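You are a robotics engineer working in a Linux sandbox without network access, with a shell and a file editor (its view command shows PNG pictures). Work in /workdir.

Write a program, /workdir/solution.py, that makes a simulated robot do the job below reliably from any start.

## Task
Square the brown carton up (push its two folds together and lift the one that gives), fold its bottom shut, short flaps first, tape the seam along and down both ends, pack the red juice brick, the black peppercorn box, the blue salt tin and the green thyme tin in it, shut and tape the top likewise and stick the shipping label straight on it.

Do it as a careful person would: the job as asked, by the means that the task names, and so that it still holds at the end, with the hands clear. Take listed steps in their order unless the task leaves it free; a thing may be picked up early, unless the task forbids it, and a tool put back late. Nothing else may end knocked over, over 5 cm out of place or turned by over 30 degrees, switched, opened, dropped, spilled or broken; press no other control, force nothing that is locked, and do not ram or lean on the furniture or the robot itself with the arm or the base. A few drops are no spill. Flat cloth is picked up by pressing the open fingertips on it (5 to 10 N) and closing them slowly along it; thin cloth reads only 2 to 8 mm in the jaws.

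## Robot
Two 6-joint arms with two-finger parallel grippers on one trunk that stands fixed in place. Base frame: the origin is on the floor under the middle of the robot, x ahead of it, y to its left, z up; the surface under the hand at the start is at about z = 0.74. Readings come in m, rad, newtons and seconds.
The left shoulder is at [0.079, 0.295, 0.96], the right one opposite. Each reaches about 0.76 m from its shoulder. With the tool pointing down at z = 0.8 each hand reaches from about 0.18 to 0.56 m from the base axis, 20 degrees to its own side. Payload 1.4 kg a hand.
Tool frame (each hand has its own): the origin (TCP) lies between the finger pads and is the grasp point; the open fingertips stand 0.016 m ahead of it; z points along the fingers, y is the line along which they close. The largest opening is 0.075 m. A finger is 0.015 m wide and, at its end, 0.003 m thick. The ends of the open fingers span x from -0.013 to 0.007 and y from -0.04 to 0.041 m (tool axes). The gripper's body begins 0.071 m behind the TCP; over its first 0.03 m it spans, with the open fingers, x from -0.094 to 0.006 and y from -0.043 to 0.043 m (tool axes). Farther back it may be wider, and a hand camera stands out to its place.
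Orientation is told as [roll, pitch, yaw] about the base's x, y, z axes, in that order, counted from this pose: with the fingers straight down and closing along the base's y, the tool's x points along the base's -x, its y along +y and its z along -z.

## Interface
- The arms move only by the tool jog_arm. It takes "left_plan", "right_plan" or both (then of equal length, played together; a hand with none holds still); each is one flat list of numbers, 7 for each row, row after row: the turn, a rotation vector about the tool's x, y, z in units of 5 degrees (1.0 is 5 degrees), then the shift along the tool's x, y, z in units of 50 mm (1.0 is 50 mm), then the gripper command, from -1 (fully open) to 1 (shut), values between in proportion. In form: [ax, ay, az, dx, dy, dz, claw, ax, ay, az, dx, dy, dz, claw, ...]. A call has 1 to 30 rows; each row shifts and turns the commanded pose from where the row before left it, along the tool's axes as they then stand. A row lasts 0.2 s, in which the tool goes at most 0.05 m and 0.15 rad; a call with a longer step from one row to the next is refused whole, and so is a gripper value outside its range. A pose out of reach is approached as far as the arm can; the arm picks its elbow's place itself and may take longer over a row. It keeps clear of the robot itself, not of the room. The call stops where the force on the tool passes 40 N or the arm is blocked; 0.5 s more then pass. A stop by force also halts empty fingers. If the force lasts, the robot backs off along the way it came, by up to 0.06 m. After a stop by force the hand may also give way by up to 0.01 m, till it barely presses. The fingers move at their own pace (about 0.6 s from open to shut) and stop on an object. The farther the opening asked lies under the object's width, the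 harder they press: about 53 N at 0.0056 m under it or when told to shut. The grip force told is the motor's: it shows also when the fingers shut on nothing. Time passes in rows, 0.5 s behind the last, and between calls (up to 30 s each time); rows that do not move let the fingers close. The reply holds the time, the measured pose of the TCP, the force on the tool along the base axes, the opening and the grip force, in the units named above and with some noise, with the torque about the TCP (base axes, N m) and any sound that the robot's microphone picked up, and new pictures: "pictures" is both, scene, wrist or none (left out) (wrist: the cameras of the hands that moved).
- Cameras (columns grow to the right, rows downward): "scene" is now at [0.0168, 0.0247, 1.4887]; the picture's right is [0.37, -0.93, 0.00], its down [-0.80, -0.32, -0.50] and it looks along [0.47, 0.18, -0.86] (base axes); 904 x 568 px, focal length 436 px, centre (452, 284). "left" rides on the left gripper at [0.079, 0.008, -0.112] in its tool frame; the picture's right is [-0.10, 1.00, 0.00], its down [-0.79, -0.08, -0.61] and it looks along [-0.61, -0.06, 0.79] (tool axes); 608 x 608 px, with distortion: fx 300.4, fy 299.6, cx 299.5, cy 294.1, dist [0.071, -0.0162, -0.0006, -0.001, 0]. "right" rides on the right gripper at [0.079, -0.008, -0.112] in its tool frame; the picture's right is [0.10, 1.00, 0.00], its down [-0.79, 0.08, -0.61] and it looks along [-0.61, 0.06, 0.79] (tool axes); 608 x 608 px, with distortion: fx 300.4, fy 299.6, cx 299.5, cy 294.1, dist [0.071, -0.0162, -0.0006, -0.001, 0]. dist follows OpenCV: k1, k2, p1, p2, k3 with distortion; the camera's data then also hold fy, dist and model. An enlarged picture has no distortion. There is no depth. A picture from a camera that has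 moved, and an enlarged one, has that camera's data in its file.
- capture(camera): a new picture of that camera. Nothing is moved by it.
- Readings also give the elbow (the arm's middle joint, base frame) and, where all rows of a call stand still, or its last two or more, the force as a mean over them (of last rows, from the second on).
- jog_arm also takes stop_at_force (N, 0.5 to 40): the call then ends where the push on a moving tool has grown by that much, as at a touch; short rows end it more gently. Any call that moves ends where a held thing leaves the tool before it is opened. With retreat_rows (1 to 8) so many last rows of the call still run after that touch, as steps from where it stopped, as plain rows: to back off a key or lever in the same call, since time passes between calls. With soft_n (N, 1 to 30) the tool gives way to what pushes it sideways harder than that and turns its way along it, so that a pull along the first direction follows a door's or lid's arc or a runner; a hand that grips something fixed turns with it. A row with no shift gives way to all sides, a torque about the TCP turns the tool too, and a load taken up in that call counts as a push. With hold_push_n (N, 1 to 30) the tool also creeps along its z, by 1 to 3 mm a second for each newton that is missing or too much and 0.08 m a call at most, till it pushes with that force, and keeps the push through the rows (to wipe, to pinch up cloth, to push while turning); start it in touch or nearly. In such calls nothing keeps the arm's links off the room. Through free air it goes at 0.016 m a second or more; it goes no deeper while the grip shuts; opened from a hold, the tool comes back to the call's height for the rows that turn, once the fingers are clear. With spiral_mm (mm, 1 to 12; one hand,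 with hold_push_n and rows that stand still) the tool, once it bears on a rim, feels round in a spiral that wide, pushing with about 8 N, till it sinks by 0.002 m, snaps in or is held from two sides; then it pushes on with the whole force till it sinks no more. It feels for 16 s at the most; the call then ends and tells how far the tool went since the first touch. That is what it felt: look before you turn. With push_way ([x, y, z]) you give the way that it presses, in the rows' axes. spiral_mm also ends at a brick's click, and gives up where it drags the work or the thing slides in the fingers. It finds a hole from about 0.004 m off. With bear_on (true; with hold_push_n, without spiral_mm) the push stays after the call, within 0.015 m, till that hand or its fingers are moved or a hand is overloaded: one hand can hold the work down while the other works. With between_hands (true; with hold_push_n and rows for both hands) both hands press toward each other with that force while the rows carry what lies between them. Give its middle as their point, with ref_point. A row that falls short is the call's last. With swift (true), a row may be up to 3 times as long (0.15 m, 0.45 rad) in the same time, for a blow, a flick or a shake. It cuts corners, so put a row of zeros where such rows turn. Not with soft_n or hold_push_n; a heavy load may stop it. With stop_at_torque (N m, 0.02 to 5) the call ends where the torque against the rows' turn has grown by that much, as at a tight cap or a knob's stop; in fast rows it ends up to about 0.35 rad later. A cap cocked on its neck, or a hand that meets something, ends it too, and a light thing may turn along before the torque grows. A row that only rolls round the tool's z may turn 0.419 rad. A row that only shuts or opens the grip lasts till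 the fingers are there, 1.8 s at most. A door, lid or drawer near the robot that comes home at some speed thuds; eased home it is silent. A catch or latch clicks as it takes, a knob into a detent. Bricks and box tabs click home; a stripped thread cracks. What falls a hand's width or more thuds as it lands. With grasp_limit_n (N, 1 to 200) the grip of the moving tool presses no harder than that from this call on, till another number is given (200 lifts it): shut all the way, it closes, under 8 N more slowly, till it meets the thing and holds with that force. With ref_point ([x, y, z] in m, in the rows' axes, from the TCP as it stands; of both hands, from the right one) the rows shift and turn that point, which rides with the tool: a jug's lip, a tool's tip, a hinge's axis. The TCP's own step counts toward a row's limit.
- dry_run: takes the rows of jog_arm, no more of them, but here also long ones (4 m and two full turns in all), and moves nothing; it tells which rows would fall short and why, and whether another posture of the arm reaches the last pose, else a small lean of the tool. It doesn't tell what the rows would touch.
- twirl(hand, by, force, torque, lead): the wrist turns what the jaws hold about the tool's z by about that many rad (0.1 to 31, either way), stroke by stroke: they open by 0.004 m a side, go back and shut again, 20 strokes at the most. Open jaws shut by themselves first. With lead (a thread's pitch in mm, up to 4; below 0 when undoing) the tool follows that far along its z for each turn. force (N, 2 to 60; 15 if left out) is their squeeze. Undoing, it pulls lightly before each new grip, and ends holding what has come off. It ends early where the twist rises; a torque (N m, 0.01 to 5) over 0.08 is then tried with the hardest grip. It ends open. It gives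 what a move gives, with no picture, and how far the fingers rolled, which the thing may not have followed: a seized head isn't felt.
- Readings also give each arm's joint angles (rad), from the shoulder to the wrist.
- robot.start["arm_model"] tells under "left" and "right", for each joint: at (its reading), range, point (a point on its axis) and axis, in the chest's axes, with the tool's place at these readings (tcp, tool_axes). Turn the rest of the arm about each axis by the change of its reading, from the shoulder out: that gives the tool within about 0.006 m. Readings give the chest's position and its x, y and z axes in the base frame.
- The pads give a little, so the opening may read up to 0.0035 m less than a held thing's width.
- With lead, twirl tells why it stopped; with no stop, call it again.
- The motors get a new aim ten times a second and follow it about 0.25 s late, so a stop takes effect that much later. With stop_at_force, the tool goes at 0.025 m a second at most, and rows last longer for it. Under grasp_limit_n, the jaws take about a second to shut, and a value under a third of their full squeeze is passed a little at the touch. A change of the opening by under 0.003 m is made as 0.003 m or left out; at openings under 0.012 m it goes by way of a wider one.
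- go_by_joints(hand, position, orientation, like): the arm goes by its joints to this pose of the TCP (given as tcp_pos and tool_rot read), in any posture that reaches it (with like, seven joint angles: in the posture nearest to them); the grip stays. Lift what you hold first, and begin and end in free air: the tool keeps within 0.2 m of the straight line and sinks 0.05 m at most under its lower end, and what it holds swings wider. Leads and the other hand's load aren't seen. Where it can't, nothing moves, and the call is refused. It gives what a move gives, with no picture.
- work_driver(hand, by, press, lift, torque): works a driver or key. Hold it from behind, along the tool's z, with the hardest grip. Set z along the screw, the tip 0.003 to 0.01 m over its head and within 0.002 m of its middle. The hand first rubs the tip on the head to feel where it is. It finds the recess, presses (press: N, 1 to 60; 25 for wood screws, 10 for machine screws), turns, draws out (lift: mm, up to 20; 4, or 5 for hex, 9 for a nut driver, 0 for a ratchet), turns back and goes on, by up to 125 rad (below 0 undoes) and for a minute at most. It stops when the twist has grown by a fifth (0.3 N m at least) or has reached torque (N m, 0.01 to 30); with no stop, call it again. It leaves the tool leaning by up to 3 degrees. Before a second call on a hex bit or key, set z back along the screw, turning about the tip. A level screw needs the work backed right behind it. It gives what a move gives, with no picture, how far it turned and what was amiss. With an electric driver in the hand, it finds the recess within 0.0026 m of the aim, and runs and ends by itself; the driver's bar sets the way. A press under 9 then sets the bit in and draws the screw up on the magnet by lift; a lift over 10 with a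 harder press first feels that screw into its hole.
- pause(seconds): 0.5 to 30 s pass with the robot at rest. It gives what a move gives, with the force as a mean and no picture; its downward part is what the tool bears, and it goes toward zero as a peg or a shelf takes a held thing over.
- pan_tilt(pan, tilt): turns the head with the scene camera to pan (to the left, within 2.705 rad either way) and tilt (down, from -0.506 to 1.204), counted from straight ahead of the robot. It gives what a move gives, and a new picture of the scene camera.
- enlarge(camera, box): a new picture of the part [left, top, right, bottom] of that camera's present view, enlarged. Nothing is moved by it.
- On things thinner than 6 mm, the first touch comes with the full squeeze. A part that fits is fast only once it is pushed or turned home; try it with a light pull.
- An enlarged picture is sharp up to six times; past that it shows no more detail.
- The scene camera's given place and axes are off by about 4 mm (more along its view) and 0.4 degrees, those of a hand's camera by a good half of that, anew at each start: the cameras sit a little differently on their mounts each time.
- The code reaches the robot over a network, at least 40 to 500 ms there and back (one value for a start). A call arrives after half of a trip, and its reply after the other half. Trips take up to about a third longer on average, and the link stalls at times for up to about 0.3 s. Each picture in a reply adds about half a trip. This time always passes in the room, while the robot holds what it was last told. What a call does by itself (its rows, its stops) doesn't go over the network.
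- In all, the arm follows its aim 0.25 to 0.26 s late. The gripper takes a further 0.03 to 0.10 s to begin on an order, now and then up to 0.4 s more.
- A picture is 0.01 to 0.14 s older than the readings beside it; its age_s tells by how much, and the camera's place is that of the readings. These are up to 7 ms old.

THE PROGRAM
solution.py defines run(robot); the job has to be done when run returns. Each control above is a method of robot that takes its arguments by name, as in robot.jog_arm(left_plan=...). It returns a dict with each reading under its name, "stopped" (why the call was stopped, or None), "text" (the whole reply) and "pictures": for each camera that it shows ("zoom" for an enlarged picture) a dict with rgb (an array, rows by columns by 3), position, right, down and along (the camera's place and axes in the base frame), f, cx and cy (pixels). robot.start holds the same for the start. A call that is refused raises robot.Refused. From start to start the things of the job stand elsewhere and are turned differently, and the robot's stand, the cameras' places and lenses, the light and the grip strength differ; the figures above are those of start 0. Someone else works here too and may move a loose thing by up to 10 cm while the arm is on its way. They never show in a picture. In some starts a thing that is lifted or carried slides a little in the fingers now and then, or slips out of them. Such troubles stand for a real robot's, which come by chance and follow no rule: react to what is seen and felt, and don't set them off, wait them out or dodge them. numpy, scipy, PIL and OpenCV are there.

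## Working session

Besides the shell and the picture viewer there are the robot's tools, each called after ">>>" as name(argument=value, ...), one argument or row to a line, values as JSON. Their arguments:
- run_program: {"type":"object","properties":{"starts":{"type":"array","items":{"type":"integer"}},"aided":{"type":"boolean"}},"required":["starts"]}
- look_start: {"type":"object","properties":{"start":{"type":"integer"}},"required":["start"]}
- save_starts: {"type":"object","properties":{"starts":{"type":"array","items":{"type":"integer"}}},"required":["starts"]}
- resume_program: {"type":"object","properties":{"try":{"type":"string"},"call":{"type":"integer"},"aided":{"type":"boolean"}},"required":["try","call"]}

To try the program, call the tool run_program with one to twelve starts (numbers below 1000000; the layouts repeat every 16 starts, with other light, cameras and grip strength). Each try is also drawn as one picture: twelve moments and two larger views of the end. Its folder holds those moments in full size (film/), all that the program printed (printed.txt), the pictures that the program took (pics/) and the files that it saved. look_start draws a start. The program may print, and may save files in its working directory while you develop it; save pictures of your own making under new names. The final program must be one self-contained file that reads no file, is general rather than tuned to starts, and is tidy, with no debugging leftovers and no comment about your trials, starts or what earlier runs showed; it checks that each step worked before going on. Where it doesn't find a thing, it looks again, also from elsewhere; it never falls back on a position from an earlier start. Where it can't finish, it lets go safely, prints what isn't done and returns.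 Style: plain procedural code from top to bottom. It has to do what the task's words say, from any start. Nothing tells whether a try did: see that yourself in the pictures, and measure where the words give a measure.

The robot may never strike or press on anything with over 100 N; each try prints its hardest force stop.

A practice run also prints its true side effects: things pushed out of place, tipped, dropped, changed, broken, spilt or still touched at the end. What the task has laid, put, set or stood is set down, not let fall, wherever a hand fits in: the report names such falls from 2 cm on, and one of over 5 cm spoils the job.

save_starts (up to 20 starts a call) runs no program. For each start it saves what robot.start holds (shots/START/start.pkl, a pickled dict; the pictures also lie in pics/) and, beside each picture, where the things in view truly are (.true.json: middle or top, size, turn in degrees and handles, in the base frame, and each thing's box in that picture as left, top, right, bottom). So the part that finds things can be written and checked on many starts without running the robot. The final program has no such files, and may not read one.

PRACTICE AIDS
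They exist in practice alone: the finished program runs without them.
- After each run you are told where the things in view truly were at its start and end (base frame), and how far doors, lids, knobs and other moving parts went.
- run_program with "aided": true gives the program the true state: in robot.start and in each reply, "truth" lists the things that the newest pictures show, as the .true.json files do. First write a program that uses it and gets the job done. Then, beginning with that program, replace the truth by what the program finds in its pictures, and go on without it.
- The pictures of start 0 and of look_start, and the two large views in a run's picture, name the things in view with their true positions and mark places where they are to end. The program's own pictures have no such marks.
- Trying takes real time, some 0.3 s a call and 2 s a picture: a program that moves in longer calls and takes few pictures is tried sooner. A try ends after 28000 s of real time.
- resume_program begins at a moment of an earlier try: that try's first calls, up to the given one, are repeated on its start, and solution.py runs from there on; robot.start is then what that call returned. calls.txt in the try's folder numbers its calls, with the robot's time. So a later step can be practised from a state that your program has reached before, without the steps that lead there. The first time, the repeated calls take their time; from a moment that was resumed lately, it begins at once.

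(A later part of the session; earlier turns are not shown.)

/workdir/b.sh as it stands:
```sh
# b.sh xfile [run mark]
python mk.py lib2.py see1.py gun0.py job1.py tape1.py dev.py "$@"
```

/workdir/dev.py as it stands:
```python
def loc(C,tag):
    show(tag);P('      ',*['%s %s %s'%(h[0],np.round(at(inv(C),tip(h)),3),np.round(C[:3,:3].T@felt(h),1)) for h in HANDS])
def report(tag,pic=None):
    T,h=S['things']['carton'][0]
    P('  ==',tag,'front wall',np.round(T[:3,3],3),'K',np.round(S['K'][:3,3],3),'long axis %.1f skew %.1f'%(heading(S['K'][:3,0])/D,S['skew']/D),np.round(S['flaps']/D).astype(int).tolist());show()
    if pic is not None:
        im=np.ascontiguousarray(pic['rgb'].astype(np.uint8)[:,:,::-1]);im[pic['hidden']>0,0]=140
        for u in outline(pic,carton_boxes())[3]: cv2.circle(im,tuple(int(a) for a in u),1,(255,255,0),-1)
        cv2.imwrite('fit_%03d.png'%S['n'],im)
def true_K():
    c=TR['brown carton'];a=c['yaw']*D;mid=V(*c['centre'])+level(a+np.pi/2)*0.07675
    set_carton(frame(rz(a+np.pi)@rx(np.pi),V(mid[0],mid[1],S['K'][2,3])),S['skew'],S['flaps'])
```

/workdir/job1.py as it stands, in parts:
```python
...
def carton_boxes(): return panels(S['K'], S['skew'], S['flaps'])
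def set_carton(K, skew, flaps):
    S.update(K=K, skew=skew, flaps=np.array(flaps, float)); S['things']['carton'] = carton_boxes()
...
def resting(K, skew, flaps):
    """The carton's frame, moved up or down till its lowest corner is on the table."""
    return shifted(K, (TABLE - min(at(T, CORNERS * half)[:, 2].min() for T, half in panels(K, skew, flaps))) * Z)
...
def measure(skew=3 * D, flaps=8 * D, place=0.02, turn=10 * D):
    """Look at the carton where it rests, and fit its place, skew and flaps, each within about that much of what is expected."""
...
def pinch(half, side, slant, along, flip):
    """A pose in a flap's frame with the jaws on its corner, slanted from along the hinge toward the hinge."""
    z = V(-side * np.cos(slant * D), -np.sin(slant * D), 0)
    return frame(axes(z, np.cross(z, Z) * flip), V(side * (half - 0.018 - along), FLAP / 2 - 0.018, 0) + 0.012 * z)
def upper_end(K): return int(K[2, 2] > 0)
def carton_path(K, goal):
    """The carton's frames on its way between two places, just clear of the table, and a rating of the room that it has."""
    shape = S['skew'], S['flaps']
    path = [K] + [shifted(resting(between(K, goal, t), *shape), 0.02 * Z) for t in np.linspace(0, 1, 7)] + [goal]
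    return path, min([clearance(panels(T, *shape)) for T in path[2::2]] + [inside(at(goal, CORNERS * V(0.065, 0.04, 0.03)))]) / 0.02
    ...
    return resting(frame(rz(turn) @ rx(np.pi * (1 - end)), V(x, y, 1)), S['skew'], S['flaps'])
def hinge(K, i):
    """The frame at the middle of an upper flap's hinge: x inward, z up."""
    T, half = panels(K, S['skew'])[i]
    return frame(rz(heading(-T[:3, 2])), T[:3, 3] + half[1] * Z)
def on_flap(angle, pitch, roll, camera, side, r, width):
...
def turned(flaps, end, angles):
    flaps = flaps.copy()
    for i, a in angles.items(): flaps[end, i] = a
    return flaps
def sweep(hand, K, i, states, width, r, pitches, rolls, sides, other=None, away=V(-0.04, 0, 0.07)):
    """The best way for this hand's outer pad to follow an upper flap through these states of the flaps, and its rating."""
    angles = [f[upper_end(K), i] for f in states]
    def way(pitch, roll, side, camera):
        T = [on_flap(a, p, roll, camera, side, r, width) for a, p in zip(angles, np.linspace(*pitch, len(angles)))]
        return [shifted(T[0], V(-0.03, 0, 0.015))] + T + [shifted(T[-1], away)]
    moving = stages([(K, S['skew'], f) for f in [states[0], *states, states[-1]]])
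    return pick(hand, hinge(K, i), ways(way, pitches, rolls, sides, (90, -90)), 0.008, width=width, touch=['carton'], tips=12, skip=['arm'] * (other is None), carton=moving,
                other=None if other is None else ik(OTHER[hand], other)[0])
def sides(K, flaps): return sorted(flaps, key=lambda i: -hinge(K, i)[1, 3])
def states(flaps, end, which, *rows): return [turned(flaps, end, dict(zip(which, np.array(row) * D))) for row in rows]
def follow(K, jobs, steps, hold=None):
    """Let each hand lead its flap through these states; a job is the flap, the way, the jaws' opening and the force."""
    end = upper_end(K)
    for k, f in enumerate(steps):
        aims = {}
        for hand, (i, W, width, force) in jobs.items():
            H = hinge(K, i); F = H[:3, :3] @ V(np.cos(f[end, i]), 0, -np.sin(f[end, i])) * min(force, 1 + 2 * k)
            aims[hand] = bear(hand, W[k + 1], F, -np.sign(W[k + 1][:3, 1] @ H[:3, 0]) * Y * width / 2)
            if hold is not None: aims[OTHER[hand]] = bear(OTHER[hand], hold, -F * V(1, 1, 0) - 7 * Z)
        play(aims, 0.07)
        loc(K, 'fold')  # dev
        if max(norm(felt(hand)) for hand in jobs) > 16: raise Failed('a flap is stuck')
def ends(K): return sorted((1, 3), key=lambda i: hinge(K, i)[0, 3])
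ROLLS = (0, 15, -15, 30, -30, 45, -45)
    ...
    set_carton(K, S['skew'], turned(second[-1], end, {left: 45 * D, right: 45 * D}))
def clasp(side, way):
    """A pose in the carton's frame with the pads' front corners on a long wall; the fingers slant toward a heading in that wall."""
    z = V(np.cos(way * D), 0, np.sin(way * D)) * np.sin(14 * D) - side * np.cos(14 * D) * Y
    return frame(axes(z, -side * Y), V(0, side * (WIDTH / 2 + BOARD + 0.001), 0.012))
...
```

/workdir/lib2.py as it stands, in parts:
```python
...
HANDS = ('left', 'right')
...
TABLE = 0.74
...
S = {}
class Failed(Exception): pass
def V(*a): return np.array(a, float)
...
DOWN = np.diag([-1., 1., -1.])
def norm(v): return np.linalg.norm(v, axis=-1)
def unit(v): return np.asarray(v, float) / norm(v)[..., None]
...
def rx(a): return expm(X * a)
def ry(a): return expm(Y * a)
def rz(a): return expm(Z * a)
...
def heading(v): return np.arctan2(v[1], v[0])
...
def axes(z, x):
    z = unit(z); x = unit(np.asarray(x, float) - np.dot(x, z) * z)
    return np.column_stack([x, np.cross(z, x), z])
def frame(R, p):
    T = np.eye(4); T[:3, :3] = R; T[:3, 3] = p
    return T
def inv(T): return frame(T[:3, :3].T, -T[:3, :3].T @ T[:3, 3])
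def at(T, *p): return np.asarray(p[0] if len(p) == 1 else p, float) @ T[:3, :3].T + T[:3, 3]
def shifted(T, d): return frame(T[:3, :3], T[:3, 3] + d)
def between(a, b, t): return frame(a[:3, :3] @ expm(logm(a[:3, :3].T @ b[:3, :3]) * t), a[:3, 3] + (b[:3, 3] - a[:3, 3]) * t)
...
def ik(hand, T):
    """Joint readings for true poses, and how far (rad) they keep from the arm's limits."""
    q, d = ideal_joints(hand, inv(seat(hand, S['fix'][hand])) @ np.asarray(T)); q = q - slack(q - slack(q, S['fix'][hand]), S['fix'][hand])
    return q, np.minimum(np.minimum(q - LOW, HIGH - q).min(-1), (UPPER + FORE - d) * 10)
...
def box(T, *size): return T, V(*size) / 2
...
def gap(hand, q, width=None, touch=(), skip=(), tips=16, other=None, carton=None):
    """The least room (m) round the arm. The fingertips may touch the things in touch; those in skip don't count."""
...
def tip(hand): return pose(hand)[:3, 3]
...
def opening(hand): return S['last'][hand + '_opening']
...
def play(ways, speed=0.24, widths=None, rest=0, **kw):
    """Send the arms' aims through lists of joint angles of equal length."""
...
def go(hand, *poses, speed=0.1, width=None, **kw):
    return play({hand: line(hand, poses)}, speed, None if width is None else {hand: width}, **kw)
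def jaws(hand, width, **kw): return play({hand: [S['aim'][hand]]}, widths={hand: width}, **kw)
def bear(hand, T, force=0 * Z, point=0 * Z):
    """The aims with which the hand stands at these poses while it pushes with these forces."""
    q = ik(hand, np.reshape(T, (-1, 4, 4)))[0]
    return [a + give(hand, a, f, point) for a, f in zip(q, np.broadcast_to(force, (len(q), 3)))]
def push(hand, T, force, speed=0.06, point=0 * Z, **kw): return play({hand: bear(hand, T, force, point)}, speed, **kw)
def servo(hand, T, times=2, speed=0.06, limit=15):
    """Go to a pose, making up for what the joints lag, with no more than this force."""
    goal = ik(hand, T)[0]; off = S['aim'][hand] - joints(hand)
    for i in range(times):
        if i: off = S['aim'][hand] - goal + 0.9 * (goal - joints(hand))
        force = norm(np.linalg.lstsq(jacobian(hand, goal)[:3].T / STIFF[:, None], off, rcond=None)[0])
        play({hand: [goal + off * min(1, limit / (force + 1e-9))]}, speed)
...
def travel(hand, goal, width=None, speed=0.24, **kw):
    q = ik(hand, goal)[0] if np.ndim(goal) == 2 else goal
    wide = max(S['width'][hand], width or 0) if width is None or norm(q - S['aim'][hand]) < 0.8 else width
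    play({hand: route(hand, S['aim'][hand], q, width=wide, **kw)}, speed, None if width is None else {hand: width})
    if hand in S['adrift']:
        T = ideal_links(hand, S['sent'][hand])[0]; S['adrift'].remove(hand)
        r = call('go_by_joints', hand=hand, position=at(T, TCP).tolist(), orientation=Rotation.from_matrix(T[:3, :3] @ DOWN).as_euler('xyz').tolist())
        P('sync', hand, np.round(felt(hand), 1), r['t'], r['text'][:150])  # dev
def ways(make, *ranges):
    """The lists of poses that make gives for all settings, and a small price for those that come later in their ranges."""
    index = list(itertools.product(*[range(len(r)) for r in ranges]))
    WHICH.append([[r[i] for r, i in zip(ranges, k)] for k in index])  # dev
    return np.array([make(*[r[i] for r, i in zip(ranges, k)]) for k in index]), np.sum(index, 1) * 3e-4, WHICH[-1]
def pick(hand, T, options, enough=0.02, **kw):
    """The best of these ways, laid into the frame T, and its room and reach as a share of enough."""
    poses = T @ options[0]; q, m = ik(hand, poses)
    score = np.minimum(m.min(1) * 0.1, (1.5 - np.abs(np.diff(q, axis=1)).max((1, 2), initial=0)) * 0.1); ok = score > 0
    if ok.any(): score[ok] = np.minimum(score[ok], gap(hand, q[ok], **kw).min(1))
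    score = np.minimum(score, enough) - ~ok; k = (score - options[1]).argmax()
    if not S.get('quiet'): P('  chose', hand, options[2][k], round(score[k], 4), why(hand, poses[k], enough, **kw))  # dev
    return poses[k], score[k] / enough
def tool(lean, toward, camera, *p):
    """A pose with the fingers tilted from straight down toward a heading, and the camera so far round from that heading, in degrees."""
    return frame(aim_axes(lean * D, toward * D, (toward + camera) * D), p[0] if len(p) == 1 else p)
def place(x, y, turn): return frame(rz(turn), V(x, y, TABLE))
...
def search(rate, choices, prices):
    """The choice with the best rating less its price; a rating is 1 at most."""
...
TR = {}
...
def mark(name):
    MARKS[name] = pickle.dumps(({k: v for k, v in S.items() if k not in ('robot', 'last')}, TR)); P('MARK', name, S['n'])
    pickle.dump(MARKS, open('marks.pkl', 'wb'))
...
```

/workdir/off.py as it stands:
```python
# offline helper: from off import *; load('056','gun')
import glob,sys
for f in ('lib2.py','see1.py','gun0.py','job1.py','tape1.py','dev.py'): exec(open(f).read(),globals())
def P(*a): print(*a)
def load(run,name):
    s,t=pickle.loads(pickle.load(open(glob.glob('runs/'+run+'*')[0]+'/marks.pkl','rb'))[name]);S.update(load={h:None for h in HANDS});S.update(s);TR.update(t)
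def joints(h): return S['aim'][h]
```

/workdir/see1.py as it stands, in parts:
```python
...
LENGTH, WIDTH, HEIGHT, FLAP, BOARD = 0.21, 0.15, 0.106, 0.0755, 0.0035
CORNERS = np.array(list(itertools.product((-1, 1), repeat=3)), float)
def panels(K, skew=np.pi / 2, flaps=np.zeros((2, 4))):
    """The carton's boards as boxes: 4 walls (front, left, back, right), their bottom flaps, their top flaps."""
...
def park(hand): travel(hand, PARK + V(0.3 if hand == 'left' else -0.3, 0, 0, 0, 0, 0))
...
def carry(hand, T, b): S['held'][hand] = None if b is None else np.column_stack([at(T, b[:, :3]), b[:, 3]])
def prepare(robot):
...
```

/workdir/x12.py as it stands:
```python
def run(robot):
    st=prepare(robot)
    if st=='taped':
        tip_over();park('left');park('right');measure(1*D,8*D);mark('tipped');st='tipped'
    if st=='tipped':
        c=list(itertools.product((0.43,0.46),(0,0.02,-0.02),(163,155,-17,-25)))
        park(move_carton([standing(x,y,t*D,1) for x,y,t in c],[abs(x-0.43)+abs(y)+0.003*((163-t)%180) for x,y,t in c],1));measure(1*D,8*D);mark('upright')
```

```bash
cd /workdir && python - <<'EOF'
s=open('job1.py').read()
i=s.index('def clasp(')
s=s[:i]+'''def clasp(side, way, along):
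    """A pose in the carton's frame with the open fingertips on a long wall; the fingers slant a little toward a heading in that wall."""
    z = V(np.cos(way * D), 0, np.sin(way * D)) * np.sin(14 * D) - side * np.cos(14 * D) * Y
    return frame(axes(z, side * Y), V(along, side * (WIDTH / 2 + BOARD + 0.001), 0.01))
def tipping_ways(x, y, turn):
    """The carton's way to this place, and on over its far end; and each hand's best clasp for that."""
    K = S['K']; ahead = np.sign(K[0, 0]); square = frame(rz(turn - heading(ahead * K[:3, 0])) @ K[:3, :3], V(x, y, K[2, 3]))
    path, room = carton_path(square, resting(square @ frame(ry(-ahead * 90 * D), 0 * Z), S['skew'], S['flaps'])); yield path[-1], room
    for hand, side in zip(HANDS, np.sign(K[1, 1]) * V(1, -1)):
        def way(heading):
            T = clasp(side, heading, -0.03 * ahead); back = shifted(T, side * 0.03 * Y); W = [G @ T for G in path]
            return [frame(W[0][:3, :3], at(K, p[:3, 3])) for p in (back, T)] + W + [path[-1] @ back]
        yield pick(hand, np.eye(4), ways(way, range(0, 360, 10)), 0.012, width=0.04, skip=['arm', 'carton'])
def tip_over():
    """Take the carton between both hands by its long walls, and lay it on its far end."""
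    places = list(itertools.product(np.arange(0.37, 0.52, 0.03), (0, 0.02, -0.02), V(0, 3, -3, 6, -6) * D))
    spot, rating = search(lambda p: (r for _, r in tipping_ways(*p)), places, [norm(V(x - 0.43, y)) + abs(t) / 2 for x, y, t in places])
    goal, L, R = [p for p, _ in tipping_ways(*spot)]; P('tip', spot, rating)
    def hold(k, force, speed=0.08):
        F = force * unit((L[k] - R[k])[:3, 3]); play({'left': bear('left', L[k], -F), 'right': bear('right', R[k], F)}, speed)
        loc(np.eye(4), k)  # dev
    travel('left', L[0], 0.04); travel('right', R[0], 0.04)
    for hand, W in zip(HANDS, (L, R)): servo(hand, between(W[0], W[1], 0.5))
    hold(1, 5, 0.03); hold(2, 6, 0.04); hold(2, 9)
    if abs(norm(tip('left') - tip('right')) - WIDTH - 2 * BOARD) > 0.015: raise Failed('the carton is not between the hands')
    for k in range(3, len(L) - 1): hold(k, 9)
    hold(-2, 0, 0.03); play({'left': bear('left', L[-1]), 'right': bear('right', R[-1])}, 0.06)
    set_carton(goal, S['skew'], S['flaps'])
'''
open('job1.py','w').write(s)
EOF
cat > t1.py <<'EOF'
from off import *
import time
load('062','taped')
for x in (0.37,0.40,0.43,0.46,0.49):
  for t in (-5,0,5):
        S['quiet']=True;print(x,t,[float(round(r,2)) for _,r in tipping_ways(x,0,t*D)])
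S['quiet']=False
(g,_),(L,a),(R,b)=tipping_ways(0.43,0,0)
print(np.round(ik('left',L)[0][[0,2,5,7,9,11]]/D).astype(int).tolist());print(np.round(ik('right',R)[0][[0,2,5,7,9,11]]/D).astype(int).tolist())
EOF
python t1.py; sh b.sh x12.py 062 taped
```

```text
0.37 -5 [0.33, 1.0, 0.57]
0.37 0 [0.5, 1.0, 0.58]
0.37 5 [0.33, 0.96, 0.25]
0.4 -5 [1.83, 0.34, 0.55]
0.4 0 [2.0, 1.0, 0.75]
0.4 5 [1.83, 1.0, 0.05]
0.43 -5 [3.33, 1.0, 0.54]
0.43 0 [3.5, 1.0, 0.75]
0.43 5 [3.33, 1.0, -83.37]
0.46 -5 [3.09, -83.44, 0.53]
0.46 0 [3.08, 1.0, 0.38]
0.46 5 [3.17, 1.0, -84.57]
0.49 -5 [2.25, -83.91, 0.28]
0.49 0 [2.4, 0.52, -84.34]
0.49 5 [2.66, 1.0, -85.57]
  chose left [150] 0.012 {}
  chose right [140] 0.009 {'reach': ((0.09), 1, [0.2, 0.5, 2.8, -1.4, 1.1, -1.2])}
[[-5, 35, 145, -65, -72, 80], [-11, 36, 150, -76, -66, 75], [-10, 10, 136, -18, -70, 63], [-9, 18, 114, 19, -74, 56], [-7, 40, 90, 51, -78, 56], [-3, 46, 84, 69, -78, 74]]
[[7, 26, 164, -77, 72, -75], [10, 30, 152, -72, 69, -72], [9, 8, 135, -13, 73, -61], [7, 19, 112, 25, 78, -57], [6, 43, 87, 59, 82, -60], [2, 50, 81, 78, 81, -81]]
runs/062_start6 call 303
```

>>> resume_program(
  try="062_start6",
  call=303,
  aided=true,
)

```text
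start 6: the program ran to its end; ended at 552 s after 43 calls; force stops 0; side effects: none; picture: runs/072_start6/film.png
truly, at the start (base frame, m): brown carton middle [0.505, 0.1, 0.742], turned -90.0 degrees; red juice brick middle [0.398, 0.269, 0.758], turned 2.0 degrees; brown carton inside top [0.458, 0.1, 0.818], turned -90.0 degrees; black peppercorn box middle [0.41, 0.37, 0.755], turned 0.0 degrees; blue salt tin middle [0.594, 0.443, 0.76], turned -133.0 degrees; green thyme tin middle [0.488, 0.39, 0.759], turned -179.0 degrees; shipping label middle [0.65, 0.3, 0.815], turned -90.0 degrees; brown carton back bottom flap middle [0.414, -0.05, 0.751], turned to 0.0 degrees (shut 90.0, open 0.0); brown carton front bottom flap middle [0.414, 0.1, 0.742], turned to 0.0 degrees (shut 90.0, open 0.0); brown carton left bottom flap middle [0.418, 0.13, 0.748], turned to 0.0 degrees (shut 90.0, open 0.0); brown carton right bottom flap middle [0.418, -0.08, 0.744], turned to -0.0 degrees (shut 90.0, open 0.0); brown carton back wall middle [0.505, -0.05, 0.751], turned to 178.0 degrees (shut 90.0, open 0.0); brown carton left wall middle [0.505, 0.13, 0.748], turned to 2.0 degrees (shut 90.0, open 0.0); brown carton back top flap middle [0.596, -0.05, 0.751], turned to 0.0 degrees (shut 90.0, open 0.0); brown carton left top flap middle [0.592, 0.13, 0.748], turned to 0.0 degrees (shut 90.0, open 0.0); brown carton front top flap middle [0.596, 0.1, 0.742], turned to 0.0 degrees (shut 90.0, open 0.0)
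truly, at the end (base frame, m): brown carton middle [0.452, 0.069, 0.795], turned -19.0 degrees; red juice brick middle [0.398, 0.269, 0.758], turned 2.0 degrees; brown carton inside top [0.427, -0.003, 0.748], turned -19.0 degrees; black peppercorn box middle [0.41, 0.37, 0.755], turned 0.0 degrees; blue salt tin middle [0.594, 0.443, 0.76], turned -133.0 degrees; green thyme tin middle [0.488, 0.39, 0.759], turned -179.0 degrees; shipping label middle [0.65, 0.3, 0.815], turned -90.0 degrees; brown carton back top flap middle [0.409, -0.078, 0.886], turned to 1.0 degrees (shut 90.0, open 0.0); purple shallot pot middle [0.4, -0.47, 0.76], turned 90.0 degrees; green chives pot middle [0.4, -0.545, 0.76], turned 90.0 degrees; blue thyme pot middle [0.475, -0.47, 0.76], turned 90.0 degrees; brown carton front top flap middle [0.452, 0.069, 0.886], turned to 0.6 degrees (shut 90.0, open 0.0); brown carton left top flap middle [0.329, 0.03, 0.882], turned to -0.4 degrees (shut 90.0, open 0.0)
truly, parts that move: brown carton back bottom flap turns from 90 (shut) to 0 (open) degrees: 0 at the start, 0 to 90.3 on the way, 90.2 at the end; brown carton front bottom flap turns from 90 (shut) to 0 (open) degrees: 0 at the start, 0 to 90.3 on the way, 90.2 at the end; brown carton left bottom flap turns from 90 (shut) to 0 (open) degrees: 0 at the start, 0 to 90 on the way, 89.9 at the end; brown carton right bottom flap turns from 90 (shut) to 0 (open) degrees: -0 at the start, -0 to 90 on the way, 89.9 at the end; brown carton back wall turns from 90 (shut) to 0 (open) degrees: 178 at the start, 92.6 to 178 on the way, 92.6 at the end; brown carton left wall turns from 90 (shut) to 0 (open) degrees: 2 at the start, 2 to 87.4 on the way, 87.4 at the end; brown carton back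 top flap turns from 90 (shut) to 0 (open) degrees: 0 at the start, 0 to 1 on the way, 1 at the end; brown carton left top flap turns from 90 (shut) to 0 (open) degrees: 0 at the start, -4.7 to 0.8 on the way, -0.4 at the end
```

```bash
cd /workdir && grep -vE '^(#|      )' $(ls -d runs/*/ | tail -1)log.txt | sed 's/  */ /g' | cut -c1-170
```

```text
 search 0.8 price 0.05
 chose left [140] 0.012 {}
 chose right [140] 0.0096 {'reach': ((0.1), 10, [0.2, 0.9, 1.4, 1.0, 1.4, -1.1])}
tip (np.float64(0.43000000000000005), 0.02, np.float64(0.05235987755982989)) 0.7993334739812971
 T 1 ([0.396, -0.083, 0.872], -14.0, 91) bbf:90 fbf:90 lbf:90 lw:87 rbf:90
 T 2 ([0.431, -0.06, 0.87], 2.0, 90) bbf:90 fbf:90 lbf:90 lw:87 rbf:90
 T 2 ([0.43, -0.06, 0.869], 3.0, 90) bbf:90 fbf:90 lbf:90 lw:87 rbf:90
 T 3 ([0.43, -0.058, 0.881], 4.0, 89) bbf:90 fbf:90 lbf:90 lw:87 rbf:90
 T 4 ([0.427, -0.058, 0.899], 5.0, 88) bbf:90 fbf:90 lbf:90 lw:87 rbf:90
 T 5 ([0.425, -0.057, 0.905], 5.0, 88) bbf:90 fbf:90 lbf:90 lw:87 rbf:90
 T 6 ([0.426, -0.058, 0.92], 4.0, 90) bbf:90 fbf:90 lbf:90 lw:87 rbf:90
 T 7 ([0.425, -0.058, 0.915], 1.0, 91) bbf:90 fbf:90 lbf:90 lw:87 rbf:90
 T 8 ([0.426, -0.058, 0.899], -2.0, 91) bbf:90 fbf:90 lbf:90 lw:87 rbf:90
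 T 9 ([0.425, -0.058, 0.873], -171.0, 91) bbf:90 fbf:90 lbf:90 lw:87 rbf:90 rw:87
 T 10 ([0.428, -0.058, 0.862], -174.0, 90) bbf:90 fbf:90 lbf:90 lw:87 rbf:90 rw:87
 T -2 ([0.431, -0.056, 0.85], 93.0, 88) bbf:90 fbf:90 lbf:90 lw:87 rbf:90 rw:87
 == measured 0.53 front wall [ 0.429 -0.061 0.853] K [0.426 0.016 0.852] long axis -114.4 skew 89.1 [[90, 91, 89, 90], [1, -1, 2, -2]]
 T ([0.43, -0.056, 0.848], 93.0, 87) lw:87
MARK tipped 326
 search 0.9 price 0.00
 chose left [1, 45, 0.025, -1] 0.0115 {'reach': ((0.12), 2, [-1.3, 0.4, 1.8, 0.7, 0.7, 1.9])}
 chose right [1, 45, 0, 1] -0.0009 {'carton': ((-0.001), 4)}
 chose left [-1, 105, 0, -1] -1.0714 {'reach': ((-0.71), 5, [-1.0, 1.1, 0.2, 2.2, 1.1, -1.4]), 'carton': ((-0.002), 4)}
 chose right [1, 90, 0, -1] 0.012 {}
 chose left [-1, 45, 0, 1] -1.0006 {'reach': ((-0.01), 2, [-1.1, -0.1, 2.3, 0.6, 0.7, 2.1]), 'carton': ((0.004), 1)}
 chose right [-1, 45, 0, -1] -0.0015 {'carton': ((-0.001), 5)}
 chose left [-1, 105, 0.05, -1] -1.1627 {'reach': ((-1.63), 6, [-1.0, 1.3, 0.2, 2.0, 0.3, 1.4]), 'table': ((-0.119), 1), 'plate': ((-0.057), 0), 'carton': ((-0.017), 6)}
 chose right [-1, 90, 0, 1] -1.0768 {'reach': ((-0.77), 3, [1.1, 1.3, 2.7, -2.3, -0.7, 1.3]), 'table': ((-0.058), 0), 'plate': ((-0.066), 0), 'carton': ((-0.004), 8)}
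move right 9 [0.43 0. 0.796] 163.0 0.9
 T pinched ([0.427, -0.055, 0.85], 136.0, 88) fbf:90 lbf:90 lw:87 rw:87
 T carry ([0.426, -0.059, 0.865], 160.0, 89) fbf:90 lbf:90 lw:87 rw:87
 T carry ([0.449, -0.05, 0.906], -97.0, 106) fbf:90 lbf:90 lw:87 rw:87
 T carry ([0.467, -0.033, 0.924], -83.0, 120) fbf:90 lbf:90 lw:87 rw:87
 T carry ([0.477, -0.001, 0.928], -68.0, 125) fbf:90 lbf:90 lw:87 rw:87
 T carry ([0.475, 0.032, 0.902], -53.0, 120) fbf:90 lbf:90 ltf:-3 lw:87 rw:87
 T carry ([0.465, 0.056, 0.858], -38.0, 107) fbf:90 lbf:90 ltf:-4 lw:87 rw:87
 T carry ([0.444, 0.069, 0.804], -20.0, 89) fbf:90 lbf:90 ltf:-5 lw:87 rw:87
 T down ([0.452, 0.069, 0.795], -19.0, 90) fbf:90 lbf:90 lw:87 rw:87
 == measured 0.81 front wall [0.453 0.069 0.796] K [ 0.43 -0.005 0.796] long axis 161.2 skew 88.2 [[90, 89, 89, 90], [1, -1, 8, 0]]
 T ([0.452, 0.069, 0.795], -19.0, 90) 
MARK upright 346
```

```bash
cd /workdir && cat > t1.py <<'EOF'
from off import *
load('072','upright');S['quiet']=True
K=S['K'];H=frame(rz(heading(np.sign(K[0,0])*K[:3,0])),V(*K[:2,3],0))
for flaps,z in ((np.zeros((2,4)),0.775),(np.zeros((2,4)),0.787),(np.array([[0]*4,[0,-30*D,0,0]]),0.775),(np.array([[0]*4,[0,0,0,-30*D]]),0.775)):
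  flaps=flaps.copy();flaps[0]=90*D;set_carton(K,88*D,flaps);print(z,flaps[1]/D,ends(K))
  S['things']={'carton':S['things']['carton']}
  O=list(itertools.product(range(-90,91,10),range(-30,31,5),(-15,-10,-5,0,5,10,15)))
  R=np.array([rz(y*D)@ry(-p*D)@rx(r*D)@DOWN for y,p,r in O])
  for v in (-0.04,-0.02,0,0.02,0.04):
    row=[]
    for u in (-0.06,-0.04,-0.02,0,0.02,0.04,0.06):
        T=np.zeros((len(O),4,4));T[:,3,3]=1;T[:,:3,:3]=R;T[:,:3,3]=(u,v,z);T=H@T
        q,m=ik('left',T);q2,m2=ik('left',T+frame(np.zeros((3,3)),0.08*Z)-frame(np.zeros((3,3)),0*Z));ok=(m>0.05)&(m2>0)
        g=np.where(ok,gap('left',q,0.06,skip=['arm']),-1);k=g.argmax()
        row.append('%3d(%3d,%3d,%3d)'%(g[k]*1e3,*O[k]))
    print('%5.2f'%v,' '.join(row))
EOF
python t1.py
```

```text
0.775 [0. 0. 0. 0.] [1, 3]
-0.04  -2(  0, 20,-15)  -1(  0, 30,-15)  -3( 80,-10,-10)  -3( 30, -5,-15)   0( 20,  5,-15)  -1(  0, 20,-15)  -3(  0, 30,-15)
-0.02   0(  0, 20, -5)   0(  0, 30,-10)  -3( 90, 15,-15)   0( 30,  0, -5)   0( 10,  5,-15)   1(-20, 30,-10)   0(  0, 30, -5)
 0.00   0(  0, 20,  5)   0(  0, 30, -5)  -4( 10, 10,  5)   0(-20,  5, -5)   0(-20, 15, -5)   0(  0, 20,-10)   2(  0, 30,  0)
 0.02   0(-90, 25,-10)   0(-90, 25,  0)   0(-90, 25,  0)   0(-90, 25,  0)   1(-30, 10, 10)   0(-90, 25,  0)   2(  0, 30,  5)
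 0.04  -2(  0, 20, 15)  -1(  0, 30, 15)  -2(-90, 15,  0)  -2(-90, 15,  0)  -2(-30,  5, 15)  -1(  0, 20, 15)  -2(  0, 30, 15)
0.787 [0. 0. 0. 0.] [1, 3]
-0.04   3( 30,-10,-10)   1( 90,-10,  0)   1( 90,-10,  0)   3( 30, -5,-15)   1( 90,-10,  0)   0( 90,-10, -5)   0( 90,-10,-10)
-0.02   1( 20, -5,  0)   1(  0, 30, -5)  -2( 30, -5, -5)   0( 30,  0, -5)   0( 10,  5,-15)   1(-20, 30,-10)   0(  0, 30, -5)
 0.00   1(-10, -5, -5)   1(  0, 30,  5)  -2(-60, 30,-15)  -1(-10,  5,-15)   0(-20, 15, -5)   0(  0, 20,-10)   2(  0, 30,  0)
 0.02   1(-20, -5,  0)   1(  0, 30,  5)   0(-90, 25,  0)   0(-90, 25,  0)   1(-30, 10, 10)   0(-90, 25,  0)   2(  0, 30,  5)
 0.04  -1(-40, -5, 10)  -1(-80,  5,-10)  -2(-60,  0,  0)  -2(-90,-10, 10)  -1(-90,-10, 10)   0(-90,-10, 10)  -2(  0, 30, 15)
0.775 [  0. -30.   0.   0.] [1, 3]
-0.04   3( 30,-15,-10)   5( 30,-10,-15)   6( 30, -5,-15)   3( 30,  0,-15)   0( 20,  5,-15)  -1(  0, 20,-15)  -3(  0, 30,-15)
-0.02   3( 20,-10, -5)   5( 20, -5, -5)   8( 20,  0, -5)  11( 10,  5,-10)   8( 10, 10,-15)   5( 10, 20,-15)   1( 10, 30,-10)
 0.00   4(-20, -5,-10)   4(-20,  0,-10)   5(-10,  5,-10)   7(-10,  5,  0)   9( 10, 15,  5)   5(  0, 20,  5)   3(  0, 30,  5)
 0.02   3(-30, -5,  0)   1(-20,  0,  0)   6(-20,  0,  5)   6(-10,  5, 10)   6(-20, 15, 10)   4(-10, 20, 15)   2(  0, 30,  5)
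 0.04  -1(-40, -5,  5)   0(-50, 10, 15)   0(-20,  0, 15)   0(-30,  0, 15)  -1(  0, 15, 15)  -1(  0, 20, 15)  -2(  0, 30, 15)
0.775 [  0.   0.   0. -30.] [1, 3]
-0.04  -2(  0, 20,-15)  -1(  0, 30,-15)   0( 30,-10,-10)   3( 20, -5,-15)   2( 30,  0,-15)  -1(  0, 15,-15)  -1(  0, 30,-15)
-0.02   0(  0, 20, -5)   0(  0, 30,-10)  -3( 90, 15,-15)   0( 30,  0, -5)   5( 10,  5,-10)   5( 20, 15,-10)   7( 10, 25,-15)
 0.00   0(  0, 20,  5)   0(  0, 30, -5)  -4( 10, 10,  5)   0(-20,  5, -5)   2(-10, 10,-10)   7(  0, 15,  0)   9(  0, 25,  0)
 0.02   0(-90, 25,-10)   0(-90, 25,  0)   0(-90, 25,  0)   0(-90, 25,  0)   1(-30, 10, 10)   6(-20, 15, 10)   8(-20, 25, 15)
 0.04  -2(  0, 20, 15)  -1(  0, 30, 15)  -2(-90, 15,  0)  -2(-90, 15,  0)  -2(-30,  5, 15)  -1(  0, 20, 15)  -1(  0, 30, 15)
```

```bash
cd /workdir && python - <<'EOF'
s=open('job1.py').read()
s=s.replace('''def hinge(K, i):
    """The frame at the middle of an upper flap's hinge: x inward, z up."""
    T, half = panels(K, S['skew'])[i]
    return frame(rz(heading(-T[:3, 2])), T[:3, 3] + half[1] * Z)''','''def hinge(K, i, way=1):
    """The frame at the middle of an upper flap's hinge: z up, and x inward, or outward for the other way."""
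    T, half = panels(K, S['skew'])[i]
    return frame(rz(heading(-way * T[:3, 2])), T[:3, 3] + half[1] * Z)''')
s=s.replace("other=None, away=V(-0.04, 0, 0.07)):","other=None, away=V(-0.04, 0, 0.07), sense=1):")
s=s.replace("angles = [f[upper_end(K), i] for f in states]","angles = [sense * f[upper_end(K), i] for f in states]")
s=s.replace("return pick(hand, hinge(K, i), ways(way, pitches","return pick(hand, hinge(K, i, sense), ways(way, pitches")
s=s.replace("def follow(K, jobs, steps, hold=None):","def follow(K, jobs, steps, hold=None, sense=1):")
s=s.replace("H = hinge(K, i); F = H[:3, :3] @ V(np.cos(f[end, i]), 0, -np.sin(f[end, i]))","H = hinge(K, i, sense); F = H[:3, :3] @ V(np.cos(f[end, i]), 0, -sense * np.sin(f[end, i]))")
open('job1.py','w').write(s)
EOF
cat > pack1.py <<'EOF'
# ---- packing
FLOOR = TABLE + 2 * BOARD + 0.001
SLOTS = {'red juice brick': (-0.05, 0.032), 'black peppercorn box': (-0.05, -0.032), 'blue salt tin': (0.035, 0.032), 'green thyme tin': (0.035, -0.032)}
def spread_flap():
    """Hold the carton by a long flap, and bend the near short flap out of the hand's way."""
    K = S['K']; near = ends(K)[0]; k = 8 + sides(K, (0, 2))[1]; boards = carton_boxes(); F, half = boards[k]
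    steps = [turned(S['flaps'], 1, {near: a}) for a in np.linspace(S['flaps'][1, near], -110 * D, 9)]
    L, rating = sweep('left', K, near, steps, 0.02, 0.058, [(p, q) for p in (0, -10, -20) for q in (-20, -10, -30)], ROLLS, (0, 0.02, -0.02), away=V(-0.03, 0, 0.13), sense=-1)
    def way(*how):
        T = pinch(half[0], *how)
        return [shifted(T, -0.05 * T[:3, 2]), T]
    (above, hold), rating = pick('right', F, ways(way, (1, -1), (90, 75, 105, 60), (0.06, 0.03, 0), (1, -1)), width=0.03, carton=boards[:k] + boards[k + 1:], other=ik('left', L)[0])
    travel('right', above, 0.03); go('right', hold, speed=0.06); servo('right', hold); jaws('right', 0)
    travel('left', L[0], 0.02); follow(K, {'left': (near, L, 0.02, 5)}, steps, hold, -1)
    go('left', L[-3], L[-4], L[-5], L[-1]); push('right', hold, 0 * Z); jaws('right', 0.03); go('right', above)
    set_carton(K, S['skew'], turned(steps[-1], 1, {near: -55 * D}))
def item_grip(half, lean, turn):
    """The hand's pose in an item's frame: the jaws close along its y, on its upper part."""
    return tool(lean, turn, 180, 0, 0, half[2] - 0.02)
def item_balls(half): return np.column_stack([np.vstack([CORNERS, CORNERS[::2] * V(1, 0, 1), CORNERS[::2] * V(0, 1, 1)]) * (half - 0.006), np.full(16, 0.006)])
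def packing_ways(name, lean):
    """The best way to take this item with the fingers leaning so far, and to set it into the carton."""
    G, half = S['things'][name][0]; width = min(2 * half[1] + 0.022, 0.075); K = S['K']; grip = item_grip(half, lean, 0)
    turns = range(0, 360, 20) if abs(half[0] - half[1]) < 0.001 else (0, 180)
    yield pick('left', G, ways(lambda t: [shifted(item_grip(half, lean, t), z * Z) for z in (0.07, 0)], turns), 0.008, width=width, skip=[name])
    def way(tilt, turn, du, dv):
        T = frame(rx(tilt * D) @ rz(turn * D), V(*SLOTS[name], FLOOR - TABLE + half[2] + 0.012) + V(du, dv, 0)) @ grip
        return [frame(rz(turn * D) @ item_grip(half, max(lean, 12), 0)[:3, :3], V(-0.01, 0, 0.235))] + [frame(T[:3, :3], T[:3, 3] * V(s, s, 1) + z * Z) for s, z in ((0.5, 0.13), (0.75, 0.09), (1, 0.05), (1, 0))]
    carry('left', inv(grip), item_balls(half))
    best = pick('left', place(*K[:2, 3], heading(np.sign(K[0, 0]) * K[:3, 0])), ways(way, np.sign(SLOTS[name][1]) * V(6, 0, 12), (0, 10, -10), (0, 0.008, -0.008), (0, 0.005, -0.005)), 0.01, width=2 * half[1] + 0.008, skip=[name])
    carry('left', None, None); yield best
def pack(name):
    """Take an item gently with the left hand, and set it down in its corner of the carton."""
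    lean, rating = search(lambda a: (r for _, r in packing_ways(name, a)), (0, 8, 15, 22), (0, 0.01, 0.02, 0.03))
    (above, grip), way = [p for p, _ in packing_ways(name, lean)]; G, half = S['things'][name][0]; held = inv(item_grip(half, lean, 0))
    travel('left', above, min(2 * half[1] + 0.022, 0.075)); servo('left', shifted(grip, 0.03 * Z)); go('left', grip, speed=0.06); servo('left', grip)
    jaws('left', 0, grasp_limit_n=10)
    if abs(opening('left') - 2 * half[1]) > 0.008: raise Failed('the %s is not in the hand' % name)
    del S['things'][name]; carry('left', held, item_balls(half)); S['load']['left'] = Z, 0 * Z
    go('left', above); travel('left', way[0], speed=0.15); go('left', way[1]); servo('left', way[1], 1); go('left', *way[2:4], speed=0.08); servo('left', way[3])
    go('left', shifted(way[4], -0.008 * Z), speed=0.05); S['load']['left'] = None
    loc(np.eye(4), name)  # dev
    jaws('left', 2 * half[1] + 0.01, grasp_limit_n=200); carry('left', None, None); T = way[4] @ held
    S['things'][name] = [box(frame(rz(heading(T[:3, 0])), V(*T[:2, 3], FLOOR + half[2])), *2 * half)]
    go('left', *way[::-1])
    P('   item', TR[name], np.round(S['things'][name][0][0][:3, 3], 3))  # dev
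EOF
sed -i 's/job1.py tape1.py/job1.py tape1.py pack1.py/' b.sh; sed -i "s/'tape1.py',/'tape1.py','pack1.py',/" off.py
cat > t1.py <<'EOF'
from off import *
import time
load('072','upright');print(list(S['things']))
set_carton(S['K'],S['skew'],turned(S['flaps'],1,{1:-55*D,3:0}))
for n in SLOTS:
    print(n,S['things'][n][0][1])
    for lean in (0,8,15,22):
        t=time.time();w=list(packing_ways(n,lean))
    G,half=S['things'][n][0]
EOF
python t1.py 2>&1 | cut -c1-200
```

```text
['table', 'plate', 'mast', 'red juice brick', 'black peppercorn box', 'blue salt tin', 'green thyme tin', 'green chives pot', 'purple shallot pot', 'blue thyme pot', 'label feeder', 'walls', 'leaflet'
red juice brick [0.0425 0.024  0.018 ]
  chose left [0] 0.008 {}
  chose left [np.float64(0.0), 10, -0.008, 0] -1.0213 {'reach': ((-0.21), 0, [-0.7, 1.0, 0.2, 1.7, 0.1, -0.5]), 'carton': ((-0.016), 4)}
  chose left [0] 0.008 {}
  chose left [np.float64(6.0), -10, 0, 0] -1.019 {'reach': ((-0.19), 0, [-0.7, 1.0, 0.2, 1.7, 0.0, -0.2]), 'carton': ((-0.006), 3)}
  chose left [0] 0.008 {}
  chose left [np.float64(6.0), -10, 0, 0] -1.0047 {'reach': ((-0.05), 0, [-0.7, 0.9, 0.4, 1.6, 0.0, -0.2]), 'carton': ((-0.019), 4)}
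  chose left [0] 0.008 {}
  chose left [np.float64(12.0), 0, 0.008, 0] -0.005 {'carton': ((-0.005), 4)}
black peppercorn box [0.034 0.022 0.015]
  chose left [0] 0.008 {}
  chose left [np.float64(-6.0), 0, 0, 0] -1.0199 {'reach': ((-0.2), 0, [-0.7, 1.0, 0.2, 1.7, 0.1, -0.4]), 'carton': ((-0.01), 3)}
  chose left [0] 0.008 {}
  chose left [np.float64(-6.0), -10, 0, 0] -1.019 {'reach': ((-0.19), 0, [-0.7, 1.0, 0.2, 1.7, 0.0, -0.2]), 'carton': ((-0.015), 3)}
  chose left [0] 0.008 {}
  chose left [np.float64(-6.0), -10, 0, 0] -1.0047 {'reach': ((-0.05), 0, [-0.7, 0.9, 0.4, 1.6, 0.0, -0.2]), 'carton': ((-0.015), 4)}
  chose left [0] 0.008 {}
  chose left [np.float64(-12.0), 10, 0.008, 0.005] -0.0054 {'carton': ((-0.005), 4)}
blue salt tin [0.026 0.026 0.02 ]
  chose left [20] -1.016 {'reach': ((-0.16), 0, [0.2, 1.3, 0.2, 1.6, -0.0, 2.1]), 'walls': ((-0.005), 1)}
  chose left [np.float64(0.0), 10, -0.008, 0.005] -1.0375 {'reach': ((-0.37), 1, [-0.6, 1.2, 0.2, 1.8, -0.0, -0.5]), 'carton': ((-0.017), 4)}
  chose left [20] -1.0374 {'reach': ((-0.37), 0, [0.2, 1.3, 0.2, 1.7, -0.1, 2.2]), 'walls': ((-0.017), 1)}
  chose left [np.float64(0.0), -10, 0, 0] -1.019 {'reach': ((-0.19), 0, [-0.7, 1.0, 0.2, 1.7, 0.0, -0.2]), 'carton': ((-0.015), 3)}
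  chose left [140] -1.0188 {'reach': ((-0.19), 0, [0.3, 1.3, 0.2, 1.4, -0.0, 0.1])}
  chose left [np.float64(6.0), -10, 0, 0] -1.0047 {'reach': ((-0.05), 0, [-0.7, 0.9, 0.4, 1.6, 0.0, -0.2]), 'carton': ((-0.01), 3)}
  chose left [140] 0.008 {}
  chose left [np.float64(12.0), 10, 0, -0.005] 0.0057 {'carton': ((0.006), 4)}
green thyme tin [0.023 0.023 0.019]
  chose left [120] 0.008 {}
  chose left [np.float64(-12.0), 10, -0.008, 0.005] -1.0297 {'reach': ((-0.3), 1, [-0.6, 1.2, 0.2, 1.7, -0.2, -0.5]), 'carton': ((-0.008), 4)}
  chose left [120] 0.008 {}
  chose left [np.float64(-6.0), -10, 0, 0] -1.019 {'reach': ((-0.19), 0, [-0.7, 1.0, 0.2, 1.7, 0.0, -0.2]), 'carton': ((-0.014), 4)}
  chose left [140] 0.008 {}
  chose left [np.float64(-6.0), -10, 0, 0] -1.0047 {'reach': ((-0.05), 0, [-0.7, 0.9, 0.4, 1.6, 0.0, -0.2]), 'carton': ((-0.015), 3)}
  chose left [140] 0.008 {}
  chose left [np.float64(-12.0), 0, 0, 0.005] 0.0005 {'carton': ((0.001), 3)}
```

```bash
cd /workdir && python - <<'EOF'
s=open('pack1.py').read()
s=s.replace('''    return tool(lean, turn, 180, 0, 0, half[2] - 0.02)''','''    return frame(rz(turn * D), 0 * Z) @ tool(lean, 0, 180, (half[0] - half[1]) * 0.5, 0, half[2] - 0.02)''')
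s=s.replace('''    def way(tilt, turn, du, dv):
        T = frame(rx(tilt * D) @ rz(turn * D), V(*SLOTS[name], FLOOR - TABLE + half[2] + 0.012) + V(du, dv, 0)) @ grip
        return [frame(rz(turn * D) @ item_grip(half, max(lean, 12), 0)[:3, :3], V(-0.01, 0, 0.235))] + [frame(T[:3, :3], T[:3, 3] * V(s, s, 1) + z * Z) for s, z in ((0.5, 0.13), (0.75, 0.09), (1, 0.05), (1, 0))]
''','''    def way(tilt, pitch, turn, du):
        T = frame(rx(tilt * D) @ ry(pitch * D) @ rz(turn * D), V(*SLOTS[name], FLOOR - TABLE + half[2] + 0.015) + du * X) @ grip; entry = tool(15, 0, 180, -0.06, 0, 0.215)
        return [entry, tool(15, 0, 180, -0.02, 0, 0.16), between(tool(15, 0, 180, -0.02, 0, 0.16), shifted(T, 0.045 * Z), 0.6), shifted(T, 0.045 * Z), T]
''')
s=s.replace("(0, 10, -10), (0, 0.008, -0.008), (0, 0.005, -0.005))","(0, 6, -6, 12), (0, 10, -10), (0, 0.006, -0.006))")
open('pack1.py','w').write(s)
EOF
python t1.py 2>&1 | sed 's/np.float64//' | cut -c1-200
```

```text
['table', 'plate', 'mast', 'red juice brick', 'black peppercorn box', 'blue salt tin', 'green thyme tin', 'green chives pot', 'purple shallot pot', 'blue thyme pot', 'label feeder', 'walls', 'leaflet'
red juice brick [0.0425 0.024  0.018 ]
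  chose left [0] 0.008 {}
  chose left [(12.0), -6, -10, 0] 0.0037 {'carton': ((0.004), 4)}
  chose left [0] 0.008 {}
  chose left [(12.0), 0, -10, 0] 0.0038 {'carton': ((0.004), 3)}
  chose left [0] 0.008 {}
  chose left [(12.0), 6, 0, 0.006] 0.0022 {'carton': ((0.002), 3)}
  chose left [0] 0.008 {}
  chose left [(12.0), 12, -10, 0] -0.0 {'carton': ((-0.0), 3)}
black peppercorn box [0.034 0.022 0.015]
  chose left [0] 0.008 {}
  chose left [(-12.0), 0, 10, 0] 0.0 {'carton': ((0.0), 3)}
  chose left [0] 0.008 {}
  chose left [(-12.0), 0, 10, 0] -0.0018 {'carton': ((-0.002), 3)}
  chose left [0] 0.008 {}
  chose left [(-12.0), 12, 0, 0] -0.0027 {'carton': ((-0.003), 3)}
  chose left [0] 0.008 {}
  chose left [(-12.0), 0, 0, 0.006] -0.0045 {'carton': ((-0.004), 4)}
blue salt tin [0.026 0.026 0.02 ]
  chose left [20] -1.016 {'reach': ((-0.16), 0, [0.2, 1.3, 0.2, 1.6, -0.0, 2.1]), 'walls': ((-0.005), 1)}
  chose left [(0.0), -6, 10, -0.006] -0.0158 {'reach': ((0.01), 3, [-0.6, 1.3, 0.4, 1.5, 0.0, -0.4]), 'carton': ((-0.016), 4)}
  chose left [20] -1.0374 {'reach': ((-0.37), 0, [0.2, 1.3, 0.2, 1.7, -0.1, 2.2]), 'walls': ((-0.017), 1)}
  chose left [(12.0), -6, 0, -0.006] 0.0006 {'carton': ((0.001), 3)}
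  chose left [140] -1.0188 {'reach': ((-0.19), 0, [0.3, 1.3, 0.2, 1.4, -0.0, 0.1])}
  chose left [(12.0), 0, 0, 0] 0.0004 {'carton': ((0.0), 4)}
  chose left [140] 0.008 {}
  chose left [(12.0), 0, 10, 0] 0.0018 {'carton': ((0.002), 3)}
green thyme tin [0.023 0.023 0.019]
  chose left [120] 0.008 {}
  chose left [(-12.0), -6, 10, -0.006] -0.0109 {'reach': ((0.0), 3, [-0.6, 1.3, 0.3, 1.4, -0.2, -0.5]), 'carton': ((-0.011), 4)}
  chose left [120] 0.008 {}
  chose left [(-12.0), -6, 0, 0] -0.004 {'carton': ((-0.004), 3)}
  chose left [140] 0.008 {}
  chose left [(-12.0), 0, 0, 0] -0.004 {'carton': ((-0.004), 3)}
  chose left [140] 0.008 {}
  chose left [(-12.0), 0, 0, 0] -0.0042 {'carton': ((-0.004), 3)}
```

```bash
cd /workdir && python - <<'EOF'
s=open('pack1.py').read()
s=s.replace("V(6, 0, 12), (0, 6, -6, 12)","V(12, 17, 22), (0, 6, -6, 12)")
s=s.replace("between(tool(15, 0, 180, -0.02, 0, 0.16), shifted(T, 0.045 * Z), 0.6), shifted(T, 0.045 * Z), T]","between(tool(15, 0, 180, -0.02, 0, 0.16), over, 0.6), over, T]")
s=s.replace("entry = tool(15, 0, 180, -0.06, 0, 0.215)\n","entry = tool(15, 0, 180, -0.06, 0, 0.215)\n        over = shifted(T, V(0, -T[1, 2] * 0.03, 0.04))\n")
s=s.replace("0.032)","0.034)")
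open('pack1.py','w').write(s)
s=open('t1.py').read()
s=s.replace("    G,half=S['things'][n][0]\n","""    G,half=S['things'][n][0];K=S['K'];H=place(*K[:2, 3], heading(np.sign(K[0, 0]) * K[:3, 0]))
    S['things'][n]=[box(H@frame(np.eye(3),V(*SLOTS[n],0.008+half[2])),*2*half)]
""")
open('t1.py','w').write(s)
EOF
python t1.py 2>&1 | sed 's/np.float64//' | grep -v 'left \[[0-9]*\] 0.008' | cut -c1-200
```

```text
['table', 'plate', 'mast', 'red juice brick', 'black peppercorn box', 'blue salt tin', 'green thyme tin', 'green chives pot', 'purple shallot pot', 'blue thyme pot', 'label feeder', 'walls', 'leaflet'
red juice brick [0.0425 0.024  0.018 ]
  chose left [(12.0), -6, -10, 0] 0.0047 {'carton': ((0.005), 4)}
  chose left [(12.0), 0, -10, 0] 0.0025 {'carton': ((0.002), 4)}
  chose left [(12.0), 6, 0, 0.006] 0.0009 {'carton': ((0.001), 4)}
  chose left [(17.0), 12, -10, 0.006] 0.0032 {'carton': ((0.003), 4)}
black peppercorn box [0.034 0.022 0.015]
  chose left [(-17.0), 0, 0, 0] 0.008 {'red juice brick': ((0.009), 4), 'carton': ((0.008), 4)}
  chose left [(-17.0), 6, 0, 0] 0.008 {'red juice brick': ((0.008), 4), 'carton': ((0.008), 4)}
  chose left [(-17.0), 12, 0, 0.006] 0.0079 {'red juice brick': ((0.008), 4), 'carton': ((0.008), 4)}
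  chose left [(-12.0), 0, 0, 0.006] -0.0044 {'red juice brick': ((0.01), 4), 'carton': ((-0.004), 4)}
blue salt tin [0.026 0.026 0.02 ]
  chose left [20] -1.016 {'reach': ((-0.16), 0, [0.2, 1.3, 0.2, 1.6, -0.0, 2.1]), 'walls': ((-0.005), 1)}
  chose left [(12.0), -6, 10, -0.006] -1.0138 {'reach': ((-0.14), 3, [-0.6, 1.3, 0.2, 1.6, 0.2, -0.5]), 'red juice brick': ((0.005), 4), 'carton': ((-0.01), 4)}
  chose left [20] -1.0374 {'reach': ((-0.37), 0, [0.2, 1.3, 0.2, 1.7, -0.1, 2.2]), 'walls': ((-0.017), 1)}
  chose left [(17.0), -6, 0, -0.006] 0.005 {'reach': ((0.09), 3, [-0.7, 1.2, 0.6, 1.3, 0.4, -0.4]), 'red juice brick': ((0.01), 4), 'carton': ((0.005), 4)}
  chose left [140] -1.0188 {'reach': ((-0.19), 0, [0.3, 1.3, 0.2, 1.4, -0.0, 0.1])}
  chose left [(17.0), 0, 0, -0.006] 0.0065 {'carton': ((0.007), 4)}
  chose left [(17.0), 0, 0, 0] 0.0059 {'carton': ((0.006), 4)}
green thyme tin [0.023 0.023 0.019]
  chose left [(-17.0), -6, 0, -0.006] -0.009 {'reach': ((0.07), 3, [-0.6, 1.2, 0.6, 1.3, -0.3, -0.3]), 'blue salt tin': ((0.006), 4), 'carton': ((-0.009), 3)}
  chose left [(-17.0), -6, 0, -0.006] 0.0051 {'blue salt tin': ((0.005), 4), 'carton': ((0.005), 3)}
  chose left [(-17.0), -6, 0, 0] 0.0055 {'blue salt tin': ((0.005), 4), 'carton': ((0.007), 4)}
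  chose left [(-17.0), 0, 0, 0] 0.0055 {'blue salt tin': ((0.005), 4), 'carton': ((0.007), 4)}
```

```bash
cd /workdir && cat > x15.py <<'EOF'
def run(robot):
    st=prepare(robot)
    if st=='upright':
        spread_flap();park('left');park('right');measure(1*D,V(3,25,3,3)*D);mark('spread');st='spread'
    if st=='spread':
        for n in SLOTS: pack(n)
        park('left');measure(1*D,5*D);mark('packed')
EOF
sh b.sh x15.py 072 upright; python mock.py 6 2>&1 | tail -5 | cut -c1-200
```

```text
runs/072_start6 call 346
```

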